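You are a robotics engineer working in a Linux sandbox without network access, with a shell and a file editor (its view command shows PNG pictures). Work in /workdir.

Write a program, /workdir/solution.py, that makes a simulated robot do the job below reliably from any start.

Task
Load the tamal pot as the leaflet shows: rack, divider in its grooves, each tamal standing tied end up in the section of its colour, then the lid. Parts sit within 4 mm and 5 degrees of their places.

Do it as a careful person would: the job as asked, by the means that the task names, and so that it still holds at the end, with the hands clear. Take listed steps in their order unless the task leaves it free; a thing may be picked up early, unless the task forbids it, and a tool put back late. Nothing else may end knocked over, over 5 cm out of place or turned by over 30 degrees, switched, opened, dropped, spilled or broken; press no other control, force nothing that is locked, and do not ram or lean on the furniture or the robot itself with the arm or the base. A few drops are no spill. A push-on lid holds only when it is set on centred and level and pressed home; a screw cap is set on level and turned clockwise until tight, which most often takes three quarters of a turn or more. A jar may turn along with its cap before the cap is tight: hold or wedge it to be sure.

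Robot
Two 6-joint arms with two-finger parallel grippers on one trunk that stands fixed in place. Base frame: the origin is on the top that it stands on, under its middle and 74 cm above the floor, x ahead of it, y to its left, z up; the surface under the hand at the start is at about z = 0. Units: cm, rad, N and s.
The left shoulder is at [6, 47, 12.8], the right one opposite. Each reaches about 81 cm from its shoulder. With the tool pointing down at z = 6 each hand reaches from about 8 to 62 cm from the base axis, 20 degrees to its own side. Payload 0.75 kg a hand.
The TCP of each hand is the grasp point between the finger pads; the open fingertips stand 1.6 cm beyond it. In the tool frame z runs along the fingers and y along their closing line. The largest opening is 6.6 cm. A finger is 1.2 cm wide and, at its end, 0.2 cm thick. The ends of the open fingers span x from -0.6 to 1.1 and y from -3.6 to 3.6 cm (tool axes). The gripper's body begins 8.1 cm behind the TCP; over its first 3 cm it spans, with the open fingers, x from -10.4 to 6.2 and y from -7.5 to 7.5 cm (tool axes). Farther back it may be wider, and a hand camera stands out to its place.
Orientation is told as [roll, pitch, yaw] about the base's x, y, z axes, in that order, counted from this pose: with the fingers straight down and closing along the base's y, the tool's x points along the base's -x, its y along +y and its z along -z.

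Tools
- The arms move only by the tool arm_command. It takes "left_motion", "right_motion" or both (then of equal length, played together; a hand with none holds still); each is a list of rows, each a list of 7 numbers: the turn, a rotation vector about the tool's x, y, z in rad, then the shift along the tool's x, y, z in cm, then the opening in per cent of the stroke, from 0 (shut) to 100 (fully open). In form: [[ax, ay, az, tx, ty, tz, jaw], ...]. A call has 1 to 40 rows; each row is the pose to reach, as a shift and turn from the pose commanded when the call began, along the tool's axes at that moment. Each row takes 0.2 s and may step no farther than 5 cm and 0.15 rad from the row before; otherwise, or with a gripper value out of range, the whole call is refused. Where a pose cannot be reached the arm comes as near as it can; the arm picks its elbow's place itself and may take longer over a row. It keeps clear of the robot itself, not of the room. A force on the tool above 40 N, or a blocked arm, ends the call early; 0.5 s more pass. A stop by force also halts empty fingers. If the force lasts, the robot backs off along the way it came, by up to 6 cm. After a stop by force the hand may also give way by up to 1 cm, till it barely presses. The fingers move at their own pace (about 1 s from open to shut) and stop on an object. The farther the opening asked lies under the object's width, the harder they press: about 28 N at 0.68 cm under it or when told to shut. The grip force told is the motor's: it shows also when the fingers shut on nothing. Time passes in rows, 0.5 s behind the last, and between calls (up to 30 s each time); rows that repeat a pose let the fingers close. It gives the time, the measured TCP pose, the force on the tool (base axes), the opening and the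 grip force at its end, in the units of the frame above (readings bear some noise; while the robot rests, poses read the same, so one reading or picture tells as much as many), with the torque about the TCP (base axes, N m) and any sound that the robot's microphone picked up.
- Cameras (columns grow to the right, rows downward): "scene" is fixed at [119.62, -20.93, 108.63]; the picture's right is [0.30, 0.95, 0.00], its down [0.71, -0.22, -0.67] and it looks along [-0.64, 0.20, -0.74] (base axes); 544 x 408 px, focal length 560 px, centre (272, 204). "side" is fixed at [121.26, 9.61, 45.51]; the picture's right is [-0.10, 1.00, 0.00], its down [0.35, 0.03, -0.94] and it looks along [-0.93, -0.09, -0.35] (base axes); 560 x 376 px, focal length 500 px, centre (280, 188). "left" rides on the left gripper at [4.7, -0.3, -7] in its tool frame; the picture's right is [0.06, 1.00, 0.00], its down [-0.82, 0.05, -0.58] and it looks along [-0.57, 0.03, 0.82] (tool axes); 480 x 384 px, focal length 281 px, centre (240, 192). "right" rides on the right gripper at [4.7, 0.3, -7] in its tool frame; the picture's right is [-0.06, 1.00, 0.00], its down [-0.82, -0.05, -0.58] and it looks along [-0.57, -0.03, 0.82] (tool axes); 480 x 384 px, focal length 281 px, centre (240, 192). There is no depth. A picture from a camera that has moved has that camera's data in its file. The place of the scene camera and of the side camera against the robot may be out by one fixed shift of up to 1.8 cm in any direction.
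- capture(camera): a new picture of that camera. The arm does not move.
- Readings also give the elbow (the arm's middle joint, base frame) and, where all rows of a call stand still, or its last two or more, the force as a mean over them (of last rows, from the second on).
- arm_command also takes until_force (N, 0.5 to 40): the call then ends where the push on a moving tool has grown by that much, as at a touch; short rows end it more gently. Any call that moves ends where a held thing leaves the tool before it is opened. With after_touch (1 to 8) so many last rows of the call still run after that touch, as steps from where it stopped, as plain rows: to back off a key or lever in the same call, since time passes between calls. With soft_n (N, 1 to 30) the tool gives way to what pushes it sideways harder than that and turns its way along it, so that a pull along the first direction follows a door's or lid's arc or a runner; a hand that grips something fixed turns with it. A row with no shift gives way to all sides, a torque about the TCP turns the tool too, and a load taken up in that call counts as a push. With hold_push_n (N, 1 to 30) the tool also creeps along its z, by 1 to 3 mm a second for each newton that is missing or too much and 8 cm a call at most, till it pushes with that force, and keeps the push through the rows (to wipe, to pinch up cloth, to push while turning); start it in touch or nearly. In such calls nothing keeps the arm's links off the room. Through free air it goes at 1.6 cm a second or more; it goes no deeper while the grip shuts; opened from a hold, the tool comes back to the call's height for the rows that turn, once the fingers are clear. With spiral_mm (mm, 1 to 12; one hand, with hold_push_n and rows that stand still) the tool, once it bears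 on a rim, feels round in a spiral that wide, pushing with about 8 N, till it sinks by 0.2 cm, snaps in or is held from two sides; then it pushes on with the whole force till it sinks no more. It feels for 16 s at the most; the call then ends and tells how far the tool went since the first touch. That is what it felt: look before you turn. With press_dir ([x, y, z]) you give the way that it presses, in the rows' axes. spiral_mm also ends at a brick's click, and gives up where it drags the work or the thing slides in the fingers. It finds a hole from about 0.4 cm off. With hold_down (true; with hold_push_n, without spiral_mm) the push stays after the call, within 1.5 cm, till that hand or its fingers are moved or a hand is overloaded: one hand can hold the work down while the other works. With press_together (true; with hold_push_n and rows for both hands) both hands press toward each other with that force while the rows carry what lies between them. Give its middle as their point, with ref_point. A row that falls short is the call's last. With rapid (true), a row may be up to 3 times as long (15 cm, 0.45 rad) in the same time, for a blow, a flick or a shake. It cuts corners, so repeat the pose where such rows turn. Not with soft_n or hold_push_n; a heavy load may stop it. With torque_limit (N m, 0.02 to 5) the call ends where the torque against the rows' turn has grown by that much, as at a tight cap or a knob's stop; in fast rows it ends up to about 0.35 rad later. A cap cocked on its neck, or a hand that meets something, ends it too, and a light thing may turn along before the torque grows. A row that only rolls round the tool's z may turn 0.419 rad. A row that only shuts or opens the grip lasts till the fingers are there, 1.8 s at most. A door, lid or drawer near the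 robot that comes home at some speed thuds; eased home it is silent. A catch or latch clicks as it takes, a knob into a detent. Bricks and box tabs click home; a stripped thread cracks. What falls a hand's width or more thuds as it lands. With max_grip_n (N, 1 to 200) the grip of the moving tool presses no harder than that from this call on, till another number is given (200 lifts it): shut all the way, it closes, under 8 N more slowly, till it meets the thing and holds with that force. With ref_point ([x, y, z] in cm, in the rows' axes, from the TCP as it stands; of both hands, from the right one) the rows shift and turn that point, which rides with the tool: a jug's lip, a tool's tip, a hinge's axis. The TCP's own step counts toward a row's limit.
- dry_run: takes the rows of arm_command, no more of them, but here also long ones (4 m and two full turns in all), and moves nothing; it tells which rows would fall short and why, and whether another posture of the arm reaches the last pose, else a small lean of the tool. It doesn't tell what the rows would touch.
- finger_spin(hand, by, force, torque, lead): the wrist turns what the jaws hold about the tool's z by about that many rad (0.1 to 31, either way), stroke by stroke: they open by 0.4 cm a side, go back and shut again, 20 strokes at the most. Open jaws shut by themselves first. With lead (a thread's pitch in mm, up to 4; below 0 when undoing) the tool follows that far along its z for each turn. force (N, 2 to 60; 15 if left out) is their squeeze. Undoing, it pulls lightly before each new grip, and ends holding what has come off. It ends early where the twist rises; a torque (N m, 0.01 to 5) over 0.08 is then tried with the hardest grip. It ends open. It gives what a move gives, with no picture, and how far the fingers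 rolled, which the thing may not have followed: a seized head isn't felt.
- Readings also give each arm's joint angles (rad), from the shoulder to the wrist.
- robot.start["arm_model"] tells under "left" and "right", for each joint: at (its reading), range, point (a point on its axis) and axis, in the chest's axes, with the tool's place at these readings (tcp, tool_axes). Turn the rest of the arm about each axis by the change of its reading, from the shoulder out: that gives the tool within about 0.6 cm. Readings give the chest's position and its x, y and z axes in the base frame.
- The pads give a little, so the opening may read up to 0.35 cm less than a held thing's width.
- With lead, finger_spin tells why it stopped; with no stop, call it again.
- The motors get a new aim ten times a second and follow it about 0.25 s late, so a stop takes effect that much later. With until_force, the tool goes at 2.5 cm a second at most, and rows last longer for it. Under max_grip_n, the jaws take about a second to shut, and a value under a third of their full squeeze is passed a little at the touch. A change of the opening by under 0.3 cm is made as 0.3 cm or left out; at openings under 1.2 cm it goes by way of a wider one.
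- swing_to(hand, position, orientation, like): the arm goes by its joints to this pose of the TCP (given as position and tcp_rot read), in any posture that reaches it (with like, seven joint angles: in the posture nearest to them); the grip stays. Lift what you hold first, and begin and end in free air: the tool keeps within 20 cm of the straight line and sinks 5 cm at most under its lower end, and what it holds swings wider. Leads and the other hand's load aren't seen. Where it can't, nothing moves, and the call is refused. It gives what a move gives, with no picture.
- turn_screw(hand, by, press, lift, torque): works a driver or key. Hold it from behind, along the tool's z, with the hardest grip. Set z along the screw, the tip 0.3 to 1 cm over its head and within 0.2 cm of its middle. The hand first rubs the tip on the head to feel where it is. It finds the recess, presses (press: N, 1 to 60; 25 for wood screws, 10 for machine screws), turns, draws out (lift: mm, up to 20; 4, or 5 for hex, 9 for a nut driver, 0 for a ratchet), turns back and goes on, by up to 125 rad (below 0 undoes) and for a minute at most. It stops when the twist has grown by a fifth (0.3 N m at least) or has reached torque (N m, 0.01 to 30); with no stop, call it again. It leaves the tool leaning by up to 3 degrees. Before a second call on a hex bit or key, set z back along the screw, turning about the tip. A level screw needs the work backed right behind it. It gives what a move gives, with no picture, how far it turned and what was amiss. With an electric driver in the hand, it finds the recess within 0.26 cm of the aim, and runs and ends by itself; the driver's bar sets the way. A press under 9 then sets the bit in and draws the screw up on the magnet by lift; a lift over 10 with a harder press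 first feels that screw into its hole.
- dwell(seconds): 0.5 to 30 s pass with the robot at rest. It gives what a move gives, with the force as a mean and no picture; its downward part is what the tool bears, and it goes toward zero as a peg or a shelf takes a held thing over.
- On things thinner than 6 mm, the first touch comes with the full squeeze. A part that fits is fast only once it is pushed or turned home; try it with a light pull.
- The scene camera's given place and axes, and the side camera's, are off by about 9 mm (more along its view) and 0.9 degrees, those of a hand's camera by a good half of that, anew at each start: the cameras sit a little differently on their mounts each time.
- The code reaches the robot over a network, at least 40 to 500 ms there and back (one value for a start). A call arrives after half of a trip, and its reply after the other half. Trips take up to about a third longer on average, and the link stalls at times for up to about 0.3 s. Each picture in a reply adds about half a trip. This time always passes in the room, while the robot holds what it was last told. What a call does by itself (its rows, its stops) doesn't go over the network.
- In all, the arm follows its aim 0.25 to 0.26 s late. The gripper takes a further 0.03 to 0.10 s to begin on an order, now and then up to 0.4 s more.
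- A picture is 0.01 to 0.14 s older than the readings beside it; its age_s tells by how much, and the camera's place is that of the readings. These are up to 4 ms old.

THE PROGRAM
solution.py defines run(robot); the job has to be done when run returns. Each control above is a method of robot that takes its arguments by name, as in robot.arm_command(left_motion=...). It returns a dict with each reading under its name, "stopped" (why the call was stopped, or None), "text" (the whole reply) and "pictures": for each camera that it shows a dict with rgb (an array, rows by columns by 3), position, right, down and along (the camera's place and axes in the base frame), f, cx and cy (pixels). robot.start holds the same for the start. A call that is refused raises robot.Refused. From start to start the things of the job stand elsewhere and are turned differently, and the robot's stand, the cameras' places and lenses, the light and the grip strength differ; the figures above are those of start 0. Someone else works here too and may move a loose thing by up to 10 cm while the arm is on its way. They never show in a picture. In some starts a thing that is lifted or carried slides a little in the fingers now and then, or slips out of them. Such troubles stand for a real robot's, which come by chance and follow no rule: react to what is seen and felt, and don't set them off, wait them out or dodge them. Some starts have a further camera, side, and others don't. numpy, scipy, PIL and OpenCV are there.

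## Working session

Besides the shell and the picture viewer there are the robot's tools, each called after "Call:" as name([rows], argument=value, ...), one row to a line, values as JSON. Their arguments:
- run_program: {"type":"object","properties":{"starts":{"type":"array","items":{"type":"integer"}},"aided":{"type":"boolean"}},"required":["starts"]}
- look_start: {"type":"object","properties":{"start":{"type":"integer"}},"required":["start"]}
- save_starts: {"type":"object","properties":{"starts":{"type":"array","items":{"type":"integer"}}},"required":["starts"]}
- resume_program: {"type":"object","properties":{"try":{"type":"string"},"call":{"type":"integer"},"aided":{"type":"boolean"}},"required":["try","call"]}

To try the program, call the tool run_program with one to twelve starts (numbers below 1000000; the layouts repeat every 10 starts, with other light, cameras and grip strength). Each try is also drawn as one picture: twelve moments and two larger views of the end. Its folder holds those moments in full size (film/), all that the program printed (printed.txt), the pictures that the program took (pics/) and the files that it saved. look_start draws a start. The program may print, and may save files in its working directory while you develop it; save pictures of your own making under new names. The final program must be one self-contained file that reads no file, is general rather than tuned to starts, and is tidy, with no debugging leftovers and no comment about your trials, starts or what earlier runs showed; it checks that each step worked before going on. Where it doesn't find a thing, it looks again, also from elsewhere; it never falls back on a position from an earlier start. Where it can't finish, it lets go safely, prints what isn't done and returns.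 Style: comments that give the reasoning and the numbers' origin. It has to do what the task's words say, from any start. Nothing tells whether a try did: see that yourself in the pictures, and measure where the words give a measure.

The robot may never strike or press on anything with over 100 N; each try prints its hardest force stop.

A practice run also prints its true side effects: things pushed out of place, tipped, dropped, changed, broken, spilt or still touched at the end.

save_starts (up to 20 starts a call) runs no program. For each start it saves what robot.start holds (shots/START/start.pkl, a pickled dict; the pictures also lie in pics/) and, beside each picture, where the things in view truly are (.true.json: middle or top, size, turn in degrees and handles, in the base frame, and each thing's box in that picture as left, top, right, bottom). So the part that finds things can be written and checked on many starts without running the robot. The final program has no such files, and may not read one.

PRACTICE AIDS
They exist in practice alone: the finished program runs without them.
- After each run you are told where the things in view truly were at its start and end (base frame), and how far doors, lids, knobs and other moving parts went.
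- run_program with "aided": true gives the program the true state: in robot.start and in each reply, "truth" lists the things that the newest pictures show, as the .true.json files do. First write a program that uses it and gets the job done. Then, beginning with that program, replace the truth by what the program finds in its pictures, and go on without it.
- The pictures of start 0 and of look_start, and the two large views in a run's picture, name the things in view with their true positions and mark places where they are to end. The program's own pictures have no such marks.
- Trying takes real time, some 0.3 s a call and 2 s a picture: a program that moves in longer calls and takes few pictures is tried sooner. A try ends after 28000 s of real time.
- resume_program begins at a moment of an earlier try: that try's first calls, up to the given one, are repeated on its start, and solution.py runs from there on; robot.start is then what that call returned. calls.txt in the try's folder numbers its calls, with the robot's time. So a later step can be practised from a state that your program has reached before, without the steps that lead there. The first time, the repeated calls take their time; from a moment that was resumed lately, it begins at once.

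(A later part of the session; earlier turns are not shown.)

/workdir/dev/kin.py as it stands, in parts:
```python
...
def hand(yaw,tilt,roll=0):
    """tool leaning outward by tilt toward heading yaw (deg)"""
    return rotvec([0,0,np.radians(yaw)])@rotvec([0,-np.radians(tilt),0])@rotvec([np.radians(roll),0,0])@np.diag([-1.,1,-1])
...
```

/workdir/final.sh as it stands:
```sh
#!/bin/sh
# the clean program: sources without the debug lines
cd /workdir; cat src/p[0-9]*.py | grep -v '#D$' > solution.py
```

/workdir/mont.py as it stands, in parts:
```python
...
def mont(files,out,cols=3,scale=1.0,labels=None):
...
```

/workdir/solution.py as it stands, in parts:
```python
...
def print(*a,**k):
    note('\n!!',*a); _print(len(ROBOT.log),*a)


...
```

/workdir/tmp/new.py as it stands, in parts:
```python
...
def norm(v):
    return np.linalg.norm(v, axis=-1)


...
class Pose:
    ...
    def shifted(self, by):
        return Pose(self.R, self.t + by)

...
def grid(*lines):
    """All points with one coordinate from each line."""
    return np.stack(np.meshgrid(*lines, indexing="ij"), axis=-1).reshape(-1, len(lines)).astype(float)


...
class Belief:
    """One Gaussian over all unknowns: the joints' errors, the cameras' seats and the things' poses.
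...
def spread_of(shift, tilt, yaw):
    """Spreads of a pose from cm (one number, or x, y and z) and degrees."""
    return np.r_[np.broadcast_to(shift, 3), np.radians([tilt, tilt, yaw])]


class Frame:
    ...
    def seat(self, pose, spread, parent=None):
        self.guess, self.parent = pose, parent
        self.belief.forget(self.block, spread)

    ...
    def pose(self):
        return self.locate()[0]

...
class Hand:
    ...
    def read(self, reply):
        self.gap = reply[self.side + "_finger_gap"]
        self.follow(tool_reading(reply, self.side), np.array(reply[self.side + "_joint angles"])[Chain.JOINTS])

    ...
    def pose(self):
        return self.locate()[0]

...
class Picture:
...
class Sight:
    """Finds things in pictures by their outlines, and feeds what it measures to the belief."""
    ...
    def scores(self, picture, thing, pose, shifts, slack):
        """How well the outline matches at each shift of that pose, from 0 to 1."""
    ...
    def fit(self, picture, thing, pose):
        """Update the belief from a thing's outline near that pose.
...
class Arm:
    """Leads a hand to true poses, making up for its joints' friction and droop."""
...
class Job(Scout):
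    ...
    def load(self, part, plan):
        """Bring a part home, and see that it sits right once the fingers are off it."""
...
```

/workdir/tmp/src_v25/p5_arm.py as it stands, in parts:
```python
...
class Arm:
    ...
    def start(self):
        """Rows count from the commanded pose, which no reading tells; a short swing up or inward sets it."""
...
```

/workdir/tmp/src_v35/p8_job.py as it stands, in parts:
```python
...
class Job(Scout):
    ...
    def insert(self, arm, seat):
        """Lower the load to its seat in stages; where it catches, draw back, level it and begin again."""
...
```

View /workdir/tmp/m.png

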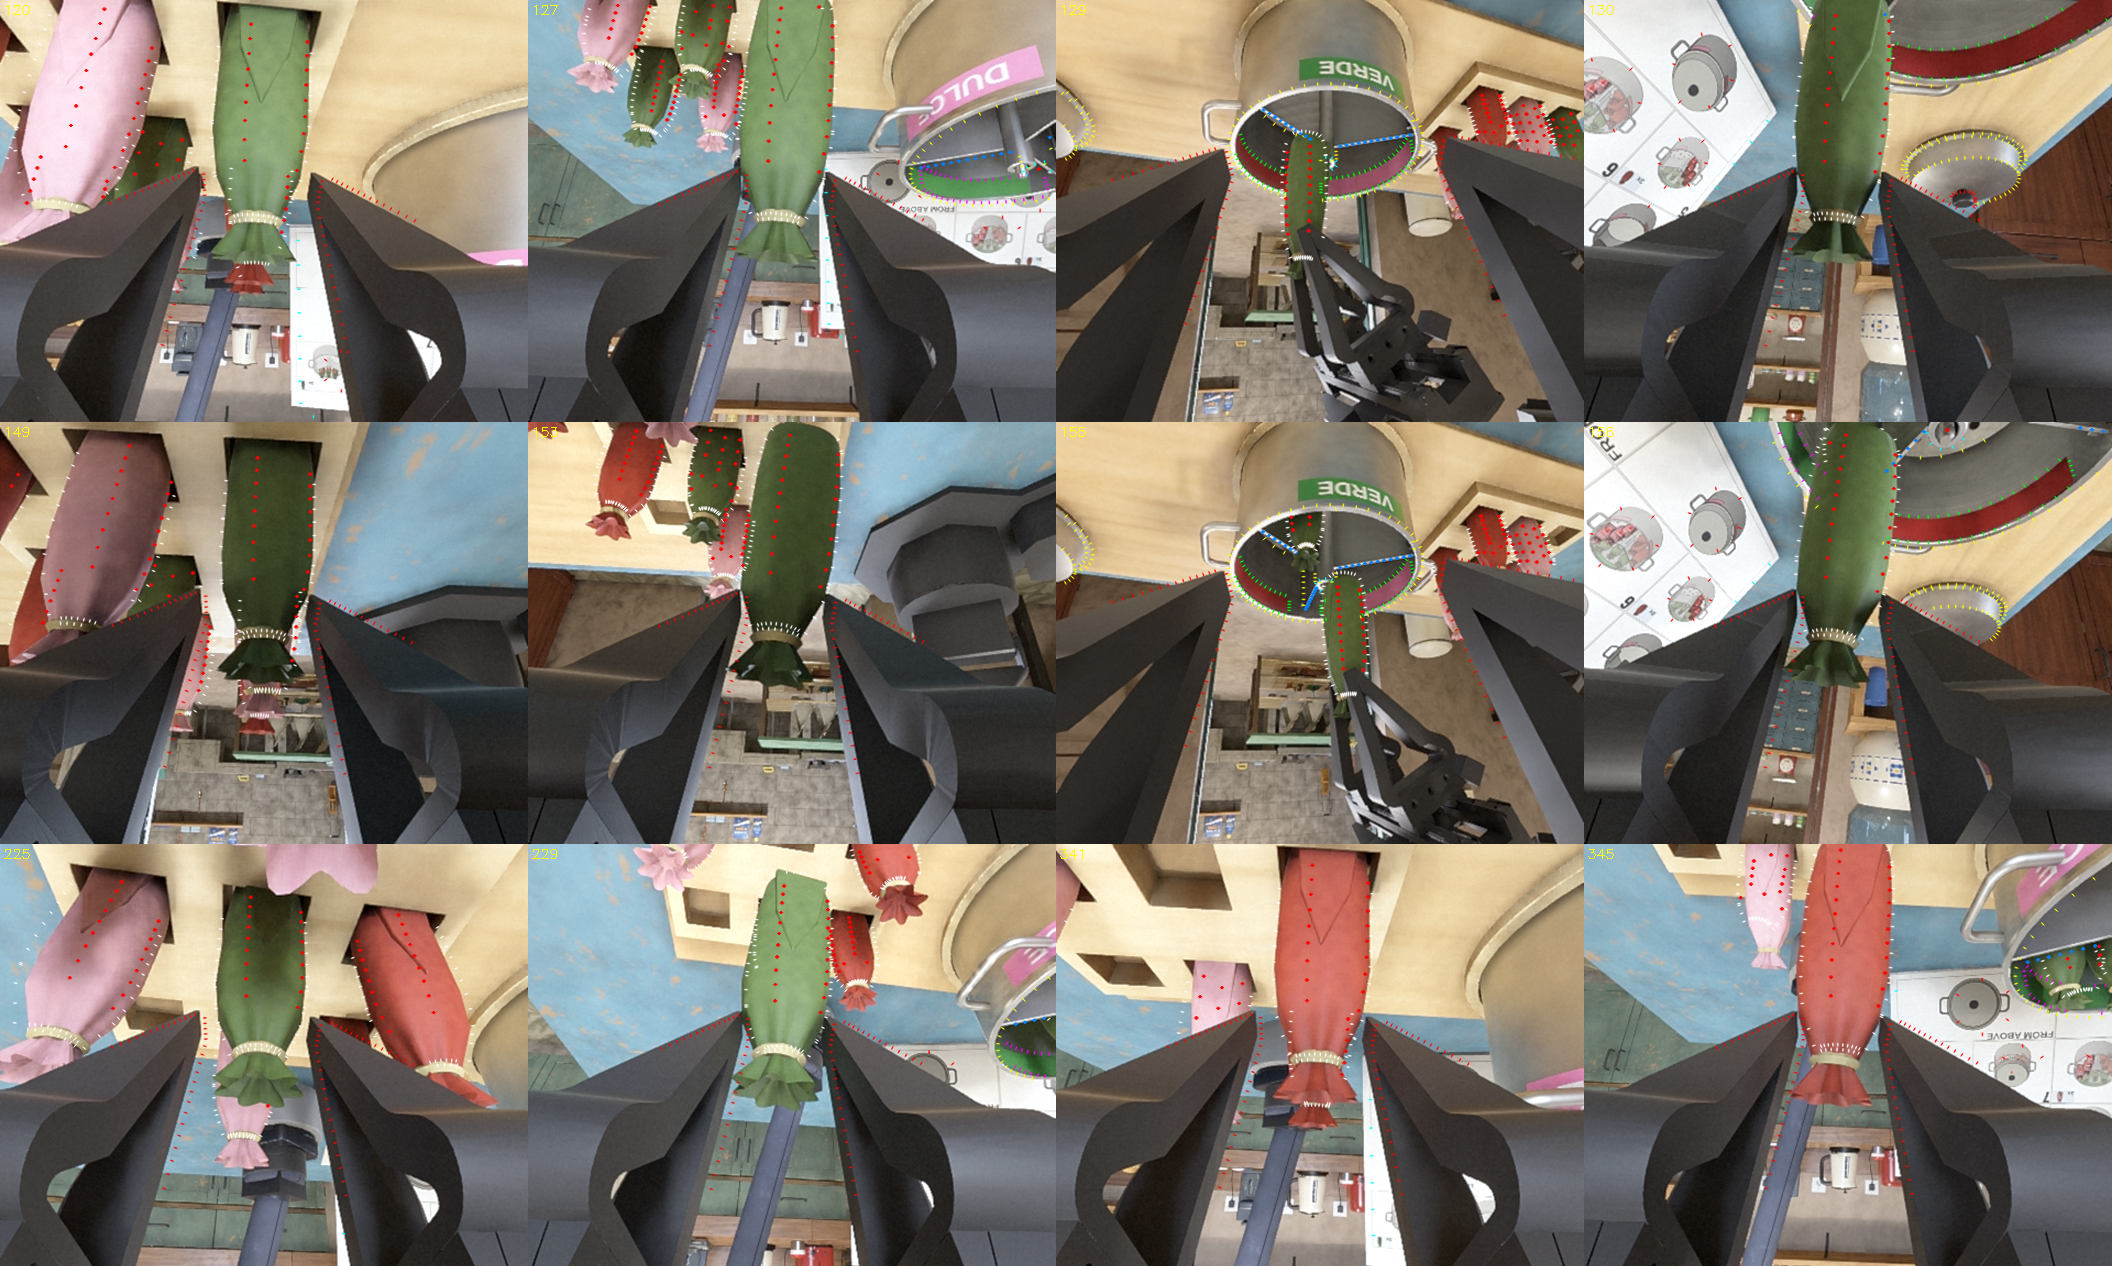

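```bash
cd /workdir && head -30 runs/037_start116/notes.txt | cut -c1-420; OPENBLAS_NUM_THREADS=1 SC=1.3 COLS=3 python3 dev/replay.py 037_start116 4 6 8 10 12 14 > /dev/null 2>&1; grep -h "fingers sh" runs/03[47]*/notes.txt | cut -c1-80
```

```text
0 |disc pot sc0.75 [26.56 -2.76] pot sh0.88 su2.3  |disc rack sc0.76 [ 41.58 -20.36] rack sh0.93 su2.7  |disc divider sc0.68 [49.4   0.08] divider sh0.93 su0.5  |disc lid sc0.72 [ 61.71 -18.03] lid sh0.94 su0.7  |disc leaflet sc0.71 [ 18.6  -21.88] leaflet sh0.82 su0.7 
4 fingers sh0.89 su1.7  |see d2.37 sc0.74  pot sh0.88 su2.0 
6 |see d0.51 sc0.74  pot sh0.81 su1.8 
8 |see d0.28 sc0.74  pot sh0.71 su2.8  |RETUNE
10 fingers sh0.83 su2.1  |see d2.38 sc0.74  pot sh0.87 su1.6 
12 |see d0.51 sc0.73  pot sh0.76 su1.7 
14 |see d0.28 sc0.76  pot sh0.82 su2.5 
16 fingers sh0.59 su4.3  |see d2.47 sc0.74  pot sh0.85 su2.8 
18 |see d0.36 sc0.70  pot sh0.86 su4.4 
20 |see d0.52 sc0.72  pot sh0.66 su5.4  |RETUNE
22 fingers sh0.47 su4.8  |see d2.44 sc0.73  pot sh0.84 su1.8 
24 |see d0.31 sc0.70  pot sh0.88 su2.7 
26 |see d0.35 sc0.76  pot sh0.94 su1.9 
29 |disc red tamal sc0.73 [17.01 14.57] red tamal sh0.63 su1.0 
31 |see d0.26 sc0.73  red tamal sh0.79 su1.4  |disc green tamal sc0.57 [ 3.25 18.61] green tamal sh0.90 su0.6  |disc green tamal sc0.54 [21.9  19.53] green tamal sh0.66 su0.5  |disc green tamal sc0.55 [12.57 18.98] green tamal sh0.71 su0.8  |disc red tamal sc0.73 [11.7  9.7] red tamal sh0.85 su0.7  |disc red tamal sc0.49 [13.73 28.14] red tamal sh0.78 su0.2  |disc pink tamal sc0.61 [ 8.55 23.38] pink tamal sh0.73 su0
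33 |see d0.31 sc0.55  green tamal sh0.80 su1.8  |see d0.16 sc0.58  green tamal sh0.60 su1.2  |see d0.12 sc0.58  green tamal sh0.85 su1.2  |see d0.13 sc0.64  red tamal sh0.72 su1.0  |see d0.14 sc0.71  red tamal sh0.78 su1.7  |see d0.11 sc0.63  red tamal sh0.39 su4.6  |see d0.09 sc0.54  pink tamal sh0.67 su1.5  |see d0.10 sc0.50  pink tamal sh0.39 su1.5  |see d0.27 sc0.60  pink tamal sh0.57 su1.8  |yaw 133.712172585113
34 |glance pot 0.77 |glance rack 0.75 |glance divider 0.71 |glance lid 0.72 |glance leaflet 0.74
36 |see d0.37 sc0.73  rack sh0.94 su4.2  
== rack risk 0.2 right yaw 60 lean 25 seat 152 [ 41.91 -18.6    1.21]
38 |see d0.43 sc0.72  pot sh0.87 su2.4 
40 |see d0.25 sc0.58  rack sh0.89 su3.3 
43 |see d0.12 sc0.66  rack sh0.91 su1.6 
45 |gap 0.69
47 |gap 0.69 |load sc0.64 ang0 [ 0.04 -0.    0.09] rack sh0.92 su0.4 
50 |see d0.07 sc0.55  pot sh0.70 su0.6  |see d0.30 sc0.00 pot NO |gap 0.69 |load sc0.48 ang1 [ 0.4  -0.    0.15] rack sh0.76 su6.2  rack sh0.86 su2.9  |at [ 0.46 -0.97 12.09] tilt [-0.09  0.59] yaw 150.9 [0.0, 0.6, -2.3]
51 |to [0.  0.  6.5]
54 |see d0.06 sc0.74  pot sh0.89 su1.8  |see d0.17 sc0.62  pot sh0.94 su0.9  |gap 0.69 |load sc0.64 ang0 [0. 0. 0.] rack sh0.76 su1.5  rack sh0.90 su1.8  |at [-0.03  0.03  6.64] tilt [ 0.23 -0.29] yaw 151.1 [-0.8, -0.5, -2.4] |to [0.  0.  1.4]
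57 |see d0.05 sc0.72  pot sh0.91 su0.8  |see d0.12 sc0.32  pot sh0.80 su0.5  |gap 0.69 |load sc0.65 ang0 [ 0.04 -0.    0.09] rack sh0.87 su0.3  rack sh0.91 su0.8  |at [-0.11 -0.01  1.44] tilt [ 0.23 -0.08] yaw 151.8 [0.1, 0.7, -1.3]
58 |land [-0.15 -0.07  0.01]
4 fingers sh0.90 su2.5  |see d2.44 sc0.76  pot sh0.97 su2.3 
10 fingers sh0.93 su2.3  |see d2.46 sc0.75  pot sh0.88 su1.8 
4 fingers sh0.83 su2.7  |see d2.58 sc0.75  pot sh0.87 su1.8 
10 fingers sh0.81 su3.0  |see d2.23 sc0.76  pot sh0.92 su3.5 
4 fingers sh0.81 su2.2  |see d2.58 sc0.75  pot sh0.92 su2.0 
10 fingers sh0.84 su3.6  |see d2.21 sc0.74  pot sh0.94 su2.1 
4 fingers sh0.84 su3.3  |see d2.38 sc0.75  pot sh0.84 su2.8 
10 fingers sh0.91 su4.4  |see d2.24 sc0.75  pot sh0.92 su2.3 
4 fingers sh0.80 su3.5  |see d2.38 sc0.75  pot sh0.96 su1.5 
10 fingers sh0.91 su2.2  |see d2.45 sc0.75  pot sh0.85 su1.7 
4 fingers sh0.77 su4.8  |see d2.34 sc0.74  pot sh0.83 su3.4 
10 fingers sh0.89 su3.1  |see d2.61 sc0.74  pot sh0.92 su2.3 
4 fingers sh0.89 su1.7  |see d2.37 sc0.74  pot sh0.88 su2.0 
10 fingers sh0.83 su2.1  |see d2.38 sc0.74  pot sh0.87 su1.6 
16 fingers sh0.59 su4.3  |see d2.47 sc0.74  pot sh0.85 su2.8 
22 fingers sh0.47 su4.8  |see d2.44 sc0.73  pot sh0.84 su1.8 
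4 fingers sh0.79 su2.4  |see d2.38 sc0.75  pot sh0.88 su2.2 
10 fingers sh0.93 su2.3  |see d2.45 sc0.74  pot sh0.85 su2.8 
16 fingers sh0.90 su2.4  |see d2.42 sc0.75  pot sh0.89 su1.4 
4 fingers sh0.80 su3.3  |see d2.38 sc0.74  pot sh0.85 su2.1 
10 fingers sh0.88 su3.0  |see d2.45 sc0.74  pot sh0.85 su2.1 
4 fingers sh0.79 su2.2  |see d2.58 sc0.74  pot sh0.92 su1.9 
10 fingers sh0.81 su3.7  |see d2.22 sc0.74  pot sh0.96 su1.9 
4 fingers sh0.84 su3.1  |see d2.38 sc0.75  pot sh0.96 su1.9 
10 fingers sh0.92 su4.5  |see d2.46 sc0.75  pot sh0.81 su2.1 
16 fingers sh0.88 su4.4  |see d2.43 sc0.76  pot sh0.88 su1.7 
4 fingers sh0.83 su4.8  |see d2.34 sc0.74  pot sh0.80 su2.3 
10 fingers sh0.94 su3.3  |see d2.63 sc0.74  pot sh0.90 su2.3 
```

View /workdir/tmp/m.png

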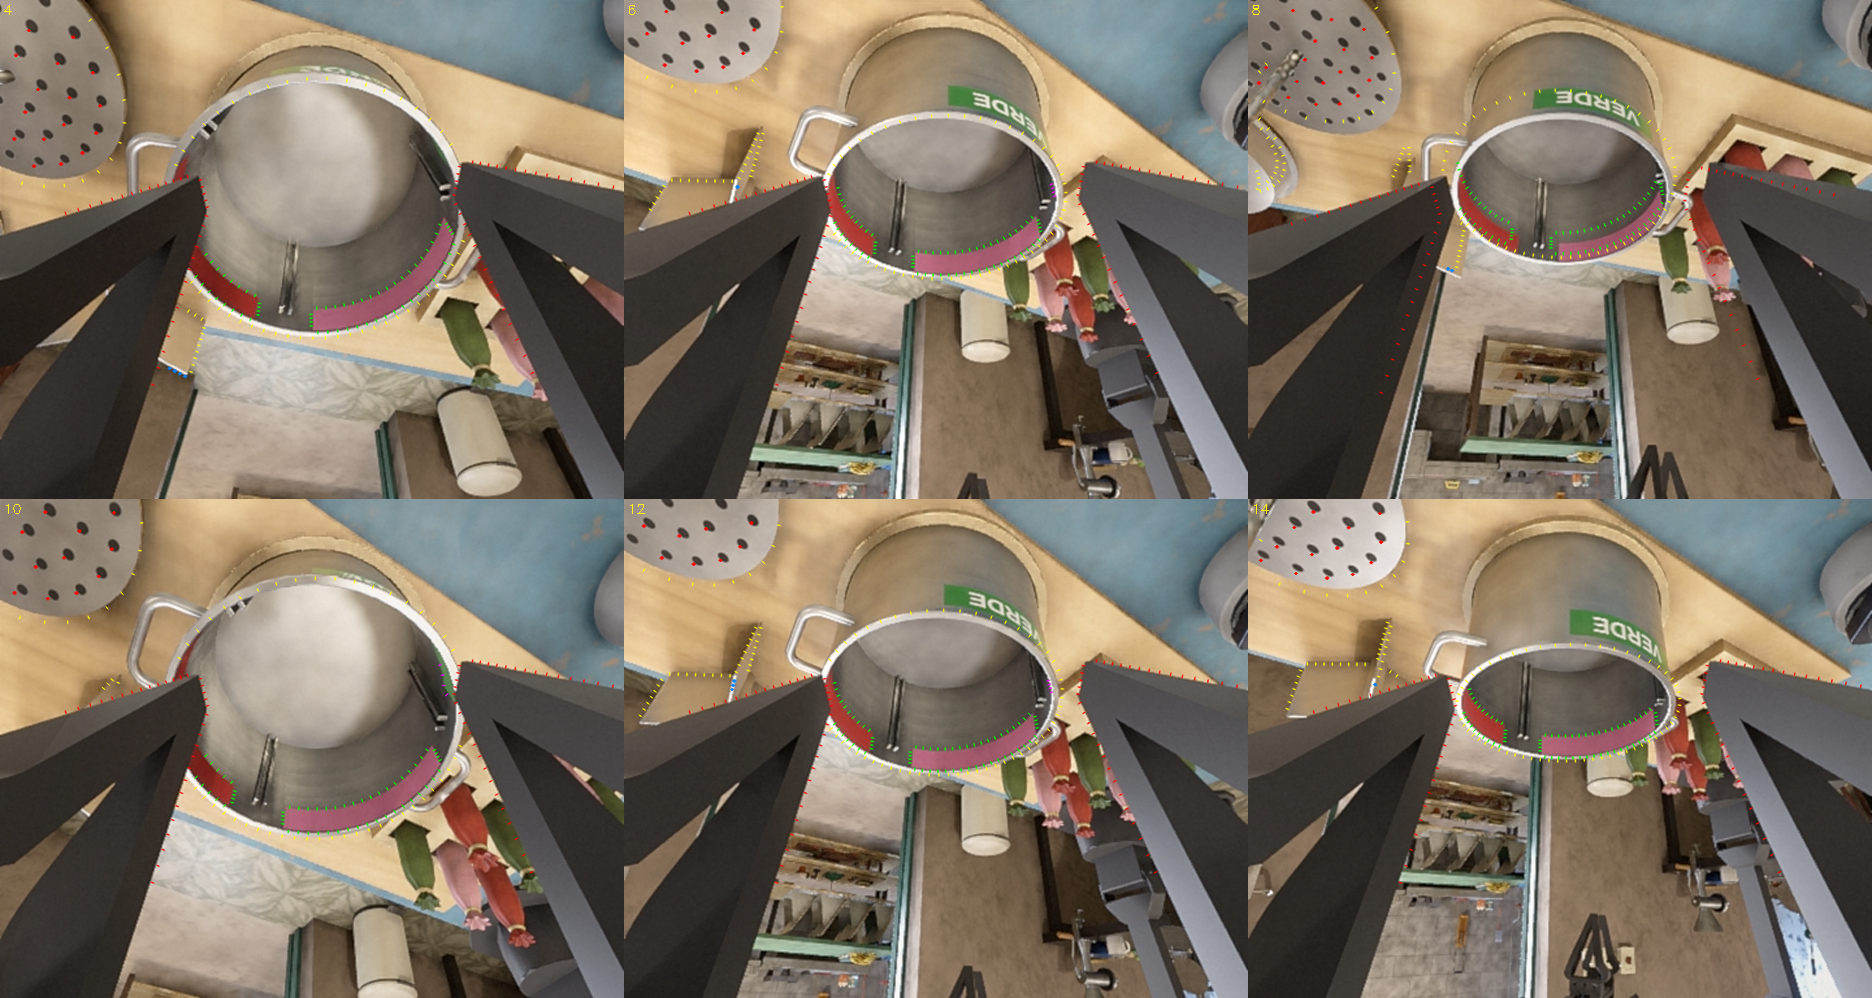

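```bash
cd /workdir && OPENBLAS_NUM_THREADS=1 SC=1.5 COLS=3 python3 dev/replay.py 037_start116 16 18 22 24 26 29 > /dev/null 2>&1
```

```text
(no output)
```

View /workdir/tmp/m.png

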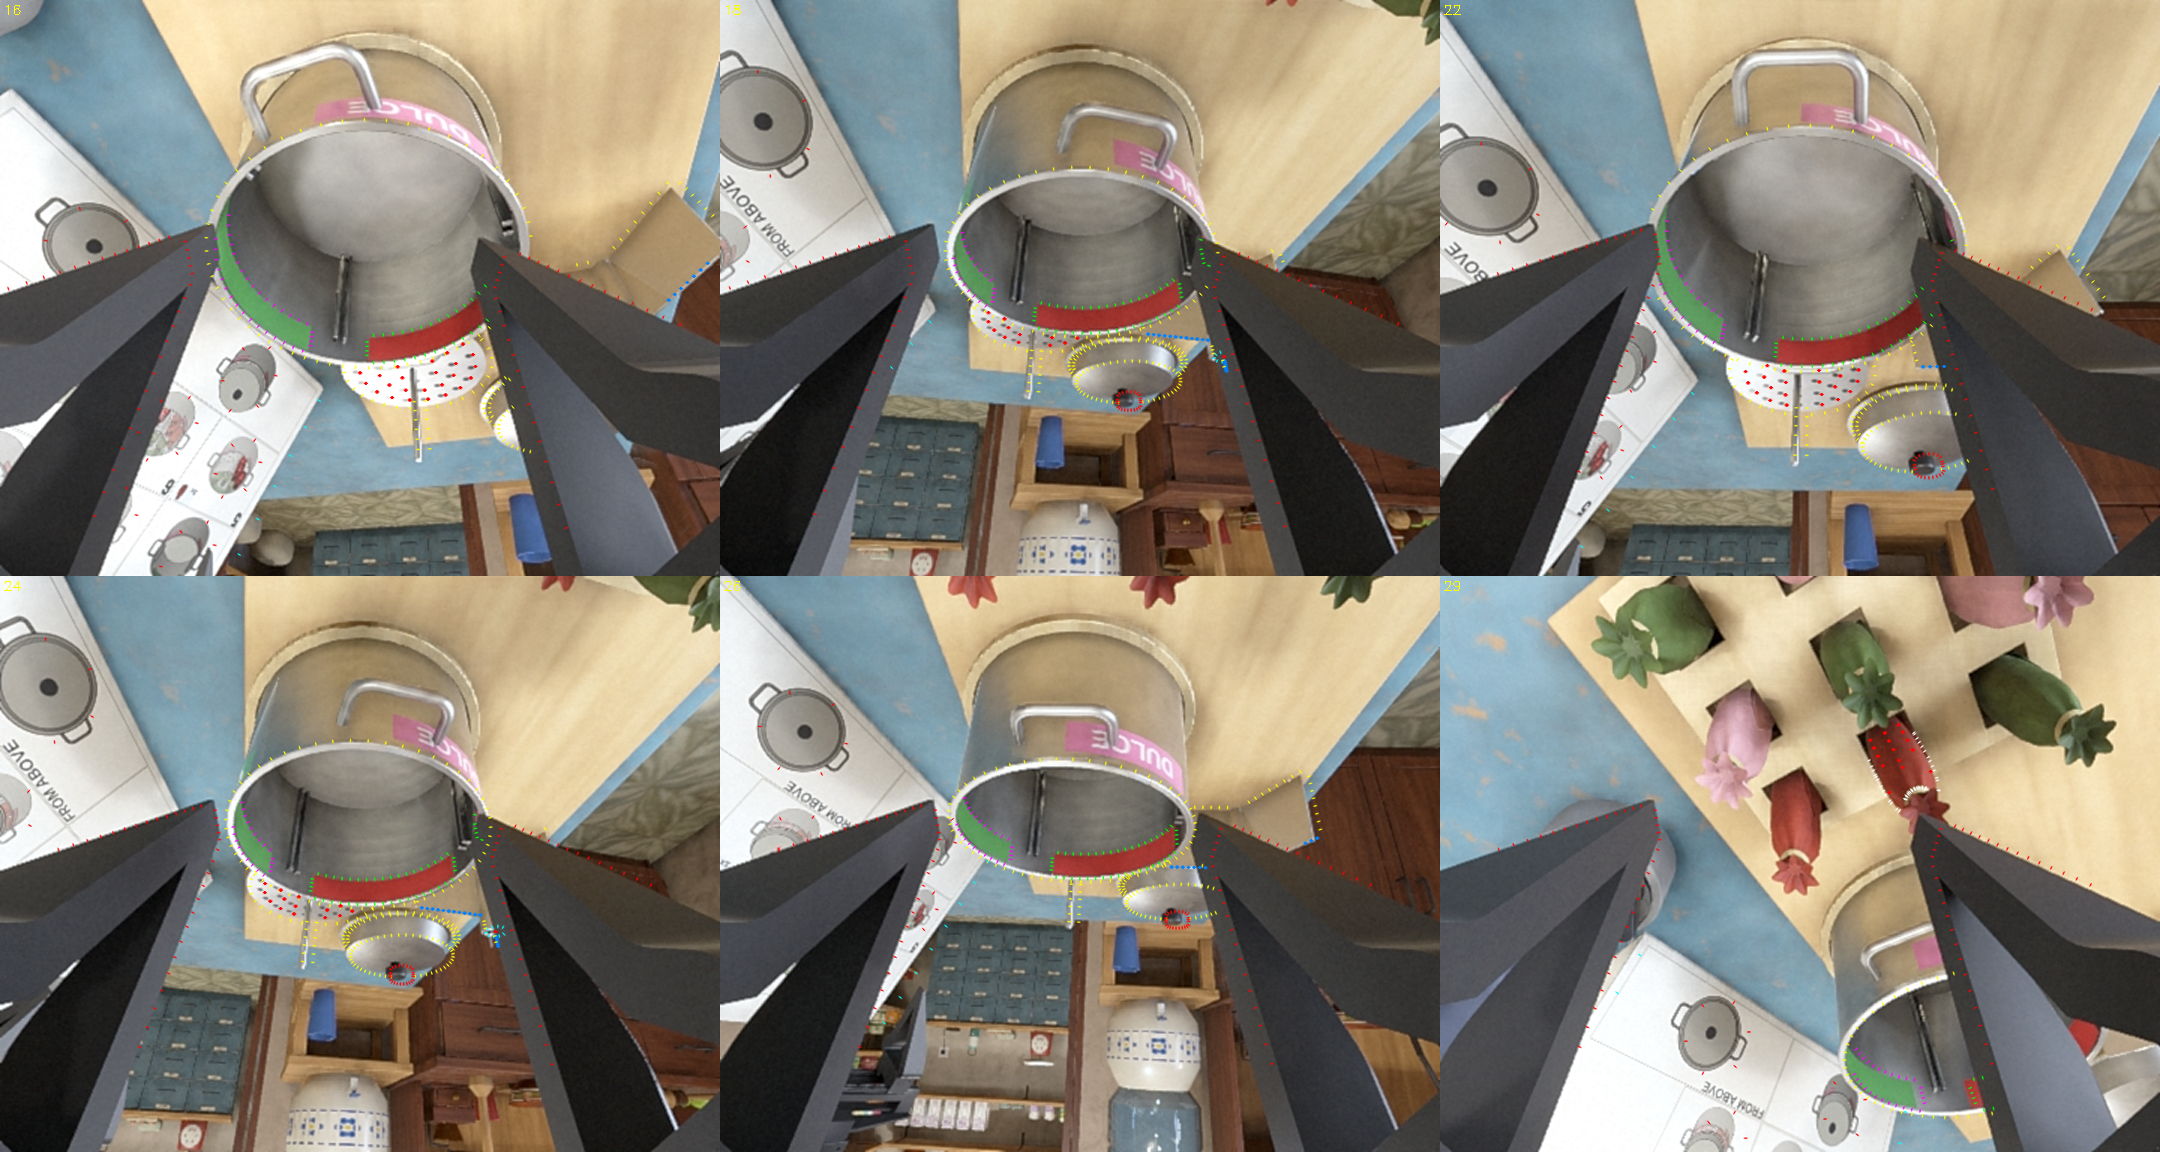

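```bash
cd /workdir && cat dev/state.py; cat > tmp/fing.py <<'E'
import sys,pickle,numpy as np
np.set_printoptions(precision=2,suppress=True,linewidth=220)
G={}; exec(open('tmp/new.py').read(),G); globals().update(G)
D=pickle.load(open('runs/037_start116/log.pkl','rb'))
class R: start=D['start']
for n in (16,18,20,22,24,26):
    name,kw,r=D['log'][n-1]; side=kw['camera']; B=Belief(); arm=Arm(R,B,side); arm.hand.read(D['log'][n-2][2])
    p=Picture(r['pictures'][side],arm.hand.camera,arm.fingers); S=Sight(B,[],[arm])
    shifts=grid(*[np.arange(-1.5,1.51,0.1)]*3)
    for slack in (1,2):
        sc=S.scores(p,arm.fingers,arm.pose,shifts,slack); left=sc.copy(); out=[]
        for k in range(4):
            i=left.argmax(); left[norm(shifts-shifts[i])<0.5]=0
            x,P=B.x.copy(),B.P.copy(); sh,su=S.fit(p,arm.fingers,arm.pose.shifted(shifts[i])); 
            out.append('%.2f %s sh%.2f su%.1f %s'%(sc[i],shifts[i]@arm.pose.R,sh,su,B.x[arm.hand.camera.block][:3])); B.x,B.P=x,P
        print(n,arm.hand.gap,slack,' | '.join(out))
E
./final.sh; cp solution.py tmp/new.py; OPENBLAS_NUM_THREADS=1 python3 tmp/fing.py
```

```text
"""state.get(RUN, n): replays a logged try up to call n with its own solution (or src) and gives (G, job, log)"""
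import sys,pickle,glob,os,io,contextlib,numpy as np
class End(BaseException): pass
class Refused(Exception): pass
def side_of(k): return 'left' if 'left_motion' in k or k.get('hand')=='left' else 'right'
class Mock:
    Refused=Refused
    def __init__(s,D,upto,hook=None): s.D=D; s.start=D['start']; s.log=[]; s.upto=upto; s.last=D['start']; s.hook=hook; s.extra=0
    def __getattr__(s,name):
        def call(**kw):
            L=s.D['log']
            if s.hook: s.hook()
            if len(s.log)>=min(s.upto,len(L)): raise End
            if name=='capture':
                while len(s.log)<len(L) and L[len(s.log)][0]!='capture':
                    s.log.append(L[len(s.log)])
                    if not isinstance(s.log[-1][2],str): s.last=s.log[-1][2]
                if len(s.log)>=len(L): raise End
            n,k,r=L[len(s.log)]
            if name!='capture' and n=='capture' and s.extra<12:
                s.extra+=1; return dict(s.last,stopped=None)
            s.extra=0
            if n!=name or k.get('camera')!=kw.get('camera'): print('DIVERGED at',len(s.log)+1,n,name,file=sys.stderr); raise End
            s.log.append((n,k,r))
            if isinstance(r,str): raise Refused(r)
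            if name!='capture': s.last=r
            return r
        return call
def load(name,src=None):
    run=sorted(glob.glob(f'/workdir/runs/{name}*'))[0]
    D=pickle.load(open(run+'/log.pkl','rb')); src=src or run+'/solution.py'
    G={}; exec(compile(open(src).read().split('# ---- development wrapper')[0],src,'exec'),G)
    return G,D
def get(name,upto=10**6,src=None,quiet=True):
    G,D=load(name,src)
    G['ECHO']=not quiet; M=G['ROBOT']=Mock(D,upto); job=G['Job'](M)
    with contextlib.redirect_stdout(io.StringIO() if quiet else sys.stdout):
        try:
            if hasattr(job,"begin"): job.begin()
            job.work()
        except End: pass
        except G['Failed'] as e: print('failed',e,file=sys.stderr)
    return G,job,D
16 6.6 1 0.45 [-1.2  -0.55  0.61] sh0.59 su4.5 [ 1.25  0.49 -0.62] | 0.42 [-1.39 -0.22  0.95] sh0.56 su5.7 [ 1.53  0.13 -0.91] | 0.41 [-1.29 -0.55  0.12] sh0.59 su4.4 [ 1.31  0.53 -0.18] | 0.40 [-0.94 -0.26 -0.35] sh0.59 su4.3 [1.02 0.31 0.5 ]
16 6.6 2 0.56 [-1.33 -0.5   0.64] sh0.54 su4.7 [ 1.22  0.61 -0.44] | 0.48 [-1.12 -0.47 -0.01] sh0.53 su4.6 [ 1.23  0.61 -0.41] | 0.46 [-1.43 -0.13  0.96] sh0.47 su4.8 [ 1.32 -0.01 -0.53] | 0.44 [-1.23 -0.1   0.31] sh0.40 su4.6 [ 1.31 -0.02 -0.5 ]
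18 6.6 1 0.50 [-1.64 -0.3   1.39] sh0.71 su6.5 [ 1.68  0.29 -1.38] | 0.49 [-0.96 -0.29 -0.38] sh0.70 su3.6 [0.95 0.32 0.46] | 0.47 [-1.18 -0.08  0.68] sh0.63 su4.2 [ 1.24  0.06 -0.67] | 0.38 [-0.87 -0.31  0.23] sh0.46 su2.8 [ 0.84  0.29 -0.1 ]
18 6.6 2 0.55 [-1.57 -0.36  1.36] sh0.70 su6.5 [ 1.68  0.29 -1.38] | 0.54 [-1.31 -0.09  0.73] sh0.54 su4.2 [ 1.26  0.04 -0.57] | 0.51 [-0.92 -0.35 -0.5 ] sh0.68 su3.6 [0.95 0.31 0.47] | 0.46 [-1.12 -0.12  0.22] sh0.50 su4.1 [ 1.25  0.04 -0.54]
20 6.6 1 0.47 [-1.23 -0.57  0.71] sh0.59 su4.6 [ 1.26  0.5  -0.65] | 0.44 [-0.97 -0.3  -0.36] sh0.64 su4.4 [1.02 0.31 0.52] | 0.43 [-1.18 -0.5   0.22] sh0.49 su4.5 [ 1.23  0.61 -0.44] | 0.41 [-1.3  -0.08  0.77] sh0.46 su4.3 [ 1.22  0.08 -0.63]
20 6.6 2 0.55 [-1.25 -0.54  0.49] sh0.50 su4.5 [ 1.24  0.6  -0.49] | 0.51 [-1.35 -0.07  0.68] sh0.40 su4.1 [ 1.26  0.01 -0.47] | 0.47 [-0.93 -0.37 -0.51] sh0.64 su4.4 [1.02 0.31 0.52] | 0.45 [-1.15 -0.09  0.22] sh0.41 su4.0 [ 1.25  0.01 -0.47]
22 6.6 1 0.57 [-1.48 -0.3   1.27] sh0.86 su6.5 [ 1.68  0.27 -1.39] | 0.47 [-1.22 -0.49  0.41] sh0.51 su4.3 [ 1.23  0.55 -0.48] | 0.42 [-0.97 -0.32 -0.34] sh0.59 su4.1 [1.   0.29 0.5 ] | 0.41 [-1.41 -0.17  0.75] sh0.56 su5.7 [ 1.54  0.13 -0.92]
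22 6.6 2 0.64 [-1.48 -0.3   1.27] sh0.86 su6.5 [ 1.68  0.27 -1.39] | 0.56 [-1.28 -0.55  0.52] sh0.50 su4.4 [ 1.25  0.54 -0.49] | 0.49 [-1.29 -0.05  0.52] sh0.49 su4.9 [ 1.31 -0.03 -0.44] | 0.46 [-1.15 -0.5  -0.01] sh0.56 su4.3 [ 1.29  0.52 -0.24]
24 6.6 1 0.54 [-1.59 -0.33  1.49] sh0.69 su6.5 [ 1.68  0.29 -1.38] | 0.49 [-1.21 -0.1   0.59] sh0.61 su4.1 [ 1.24  0.05 -0.61] | 0.49 [-0.95 -0.31 -0.38] sh0.65 su3.7 [0.95 0.32 0.47] | 0.39 [-1.38  0.07  1.19] sh0.44 su5.3 [ 1.42 -0.09 -1.08]
24 6.6 2 0.58 [-1.63 -0.27  1.61] sh0.70 su6.5 [ 1.68  0.29 -1.38] | 0.56 [-1.31 -0.06  0.94] sh0.69 su4.1 [ 1.25  0.05 -0.62] | 0.54 [-1.12 -0.08  0.44] sh0.69 su4.2 [ 1.25  0.05 -0.64] | 0.52 [-0.85 -0.3  -0.52] sh0.65 su3.6 [0.95 0.31 0.46]
26 6.6 1 0.48 [-1.26 -0.05  0.55] sh0.53 su4.1 [ 1.25  0.03 -0.53] | 0.47 [-0.93 -0.29 -0.48] sh0.67 su3.5 [0.96 0.3  0.45] | 0.44 [-1.42 -0.21  1.  ] sh0.51 su5.4 [ 1.49  0.12 -0.9 ] | 0.40 [-1.21 -0.61  0.76] sh0.44 su4.5 [ 1.21  0.48 -0.77]
26 6.6 2 0.53 [-1.26 -0.05  0.55] sh0.53 su4.1 [ 1.25  0.03 -0.53] | 0.50 [-0.93 -0.29 -0.48] sh0.67 su3.5 [0.96 0.3  0.45] | 0.49 [-1.37 -0.29  0.97] sh0.81 su6.7 [ 1.7   0.31 -1.38] | 0.47 [-1.2  -0.63  0.51] sh0.50 su4.5 [ 1.24  0.52 -0.71]
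```

```bash
cd /workdir && ls shots | tr '\n' ' '; cat > tmp/fing2.py <<'E'
import sys,pickle,glob,numpy as np
np.set_printoptions(precision=2,suppress=True,linewidth=220)
G={}; exec(open('tmp/new.py').read(),G); globals().update(G)
rows=[]
for f in sorted(glob.glob('shots/*/start.pkl'),key=lambda f:int(f.split('/')[1]))[int(sys.argv[1])::2]:
    class R: start=pickle.load(open(f,'rb'))
    for side in('left','right'):
        B=Belief(); arm=Arm(R,B,side); arm.hand.camera.seat(arm.hand.mount,spread_of(1.0,.35,.35),arm.hand)
        p=Picture(R.start['pictures'][side],arm.hand.camera,arm.fingers); S=Sight(B,[],[arm]); C=arm.hand.camera.pose.R
        shifts=grid(np.arange(-1.2,1.21,0.1),np.arange(-1.2,1.21,0.1),np.arange(-2.7,2.71,0.15))@C.T
        sc=S.scores(p,arm.fingers,arm.pose,shifts,2); left=sc.copy(); out=[]
        for k in range(5):
            i=left.argmax(); left[norm(shifts-shifts[i])<0.4]=0
            x,P=B.x.copy(),B.P.copy(); sh,su=S.fit(p,arm.fingers,arm.pose.shifted(shifts[i])); e=B.x[arm.hand.camera.block]
            out.append((sh,k,sc[i],e[:3]@arm.hand.mount.R,np.degrees(e[3:]@arm.hand.mount.R))); B.x,B.P=x,P
        b=max(out,key=lambda o:o[0]-0.01*o[1]); other=max([o[0] for o in out if norm(o[3]-b[3])>0.3],default=0)
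        print(f.split('/')[1],side,'gap',arm.hand.gap,'f %.0f sh %.2f (%.2f) k%d sc%.2f'%(p.f,b[0],other,b[1],b[2]),b[3],b[4],flush=True)
        rows.append(np.r_[b[0],b[3],b[4]])
pickle.dump(rows,open('tmp/fing%s.pkl'%sys.argv[1],'wb'))
E
export OPENBLAS_NUM_THREADS=1; python3 tmp/fing2.py 0 > tmp/f0.txt & python3 tmp/fing2.py 1 > tmp/f1.txt; wait; sort -n tmp/f0.txt tmp/f1.txt | awk '{ $3="";$4=""; print}' | cut -c1-95 | awk '$7+0<0.8 || $6+0<0.8 || $8!="k0" || 1' | head -150 | grep -E 'sh 0\.[0-6]|k[1-4]|^116'; python3 -c "
import pickle,numpy as np
np.set_printoptions(precision=2,suppress=True,linewidth=200)
r=np.array(pickle.load(open('tmp/fing0.pkl','rb'))+pickle.load(open('tmp/fing1.pkl','rb'))); g=r[r[:,0]>0.7]
print(len(r),len(g),g.mean(0),g.std(0)); print(np.sort(g[:,3])); print(np.sort(g[:,1])[[0,1,2,-3,-2,-1]],np.sort(g[:,2])[[0,1,2,-3,-2,-1]])"
```

```text
0 10 100 102 103 104 105 106 108 109 11 110 111 112 113 114 115 116 118 119 12 120 121 122 123 124 125 126 128 129 130 131 132 133 134 135 136 137 138 139 14 15 16 18 19 2 3 4 5 6 7 8 9 2 left   f 281 sh 0.76 (0.66) k1 sc0.60 [ 0. -0.62 2.02] [ 0.08 -0.14 -0.62]
3 left   f 281 sh 0.75 (0.69) k1 sc0.61 [-0.22 -0.67 1.42] [-0.3 0.42 -0.13]
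4 left   f 281 sh 0.76 (0.76) k1 sc0.63 [ 0.05 0.15 -0.82] [-0.33 0.36 -0.3 ]
5 left   f 281 sh 0.67 (0.67) k0 sc0.59 [-0.15 -0.33 -0.55] [-0.15 0.22 0.3 ]
11 left   f 281 sh 0.71 (0.67) k1 sc0.59 [-0.19 -0.43 0.31] [-0.65 0.36 -0.05]
14 left   f 281 sh 0.77 (0.77) k1 sc0.58 [-0.55 -0.34 1.8 ] [0.09 0.42 0.18]
14 right   f 281 sh 0.80 (0.67) k2 sc0.62 [ 0.48 0.25 -0.83] [-0.86 0.16 -0.34]
102 left   f 281 sh 0.76 (0.71) k2 sc0.56 [ 0.26 -0.8 1.93] [-0.05 0.21 -0.41]
105 left   f 281 sh 0.78 (0.69) k1 sc0.64 [ 0.01 -0.83 0.9 ] [-0.51 0.03 -0.64]
106 left   f 281 sh 0.79 (0.79) k1 sc0.65 [ 0.2 0.07 -1.06] [-0.62 0.21 0.24]
109 left   f 281 sh 0.66 (0.64) k1 sc0.57 [-0.16 -0.53 0.17] [-0.56 0.33 -0.38]
115 left   f 281 sh 0.74 (0.71) k1 sc0.60 [-0.17 -0.14 0.65] [-0.62 0.47 0.05]
116 left   f 281 sh 0.83 (0.78) k1 sc0.61 [ 0.36 -0.61 -2.12] [-0.85 0.24 0.19]
116 right   f 281 sh 0.93 (0.76) k0 sc0.74 [-0.44 0.14 0.04] [-0.13 0.07 -0.34]
118 left   f 281 sh 0.80 (0.78) k1 sc0.66 [ 0.13 0.08 -0.8 ] [-0.57 0.15 -0.39]
125 left   f 281 sh 0.76 (0.67) k1 sc0.63 [ 0.17 -0.7 1.01] [-0.19 -0.11 -0.48]
128 left   f 281 sh 0.78 (0.74) k1 sc0.65 [-0.18 -0.81 0.62] [-0.37 -0. -0.21]
137 left   f 281 sh 0.69 (0.64) k3 sc0.56 [ 0.56 -0.89 1.72] [-0.5 0.45 -0.12]
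106 102 [ 0.85  0.03 -0.19  0.02 -0.55  0.04 -0.03] [0.06 0.33 0.31 0.75 0.26 0.23 0.31]
[-2.12 -1.59 -1.38 -1.16 -1.11 -1.06 -0.99 -0.93 -0.92 -0.89 -0.89 -0.85 -0.85 -0.83 -0.83 -0.83 -0.82 -0.8  -0.73 -0.72 -0.71 -0.53 -0.53 -0.52 -0.52 -0.48 -0.47 -0.46 -0.41 -0.39 -0.33 -0.33 -0.28
 -0.27 -0.26 -0.25 -0.21 -0.2  -0.17 -0.17 -0.16 -0.11 -0.11 -0.09 -0.09 -0.09 -0.07 -0.07 -0.06 -0.03 -0.    0.02  0.03  0.04  0.04  0.05  0.08  0.09  0.09  0.09  0.14  0.16  0.24  0.24  0.24  0.24
  0.26  0.28  0.29  0.31  0.31  0.33  0.34  0.35  0.41  0.42  0.49  0.53  0.55  0.55  0.58  0.62  0.63  0.65  0.67  0.69  0.81  0.83  0.9   0.91  0.96  0.96  1.01  1.01  1.09  1.23  1.33  1.42  1.53
  1.8   1.93  2.02]
[-0.77 -0.58 -0.58  0.75  0.77  0.83] [-0.83 -0.81 -0.8   0.35  0.36  0.42]
```

```bash
cd /workdir && cat > tmp/fing3.py <<'E'
import sys,pickle,glob,numpy as np
sys.path.insert(0,'/workdir'); from mont import mont
out={}
for run in sorted(glob.glob('runs/03[47]_*')):
    D=pickle.load(open(run+'/log.pkl','rb'))
    for side in('left','right'):
        L=[(i,r['pictures'][side]) for i,(n,k,r) in enumerate(D['log'][:30]) if n=='capture' and k['camera']==side][:3]
        out[run[5:],side]=dict(start=D['start'],pics=[p for _,p in L])
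pickle.dump(out,open('tmp/fingpics.pkl','wb'))
ims=[];labs=[]
for (run,side),e in out.items():
    if run[-3:] in('116','t14','t19','t12') and run[:3]=='037' or run=='034_start12':
        A=np.array([p['rgb'] for p in e['pics']]); ims+=[A[0][...,::-1],A.max(0)[...,::-1]]; labs+=[run+side,'max']
mont(ims,'tmp/m.png',4,0.9,labs)
E
python3 tmp/fing3.py
```

```text
(no output)
```

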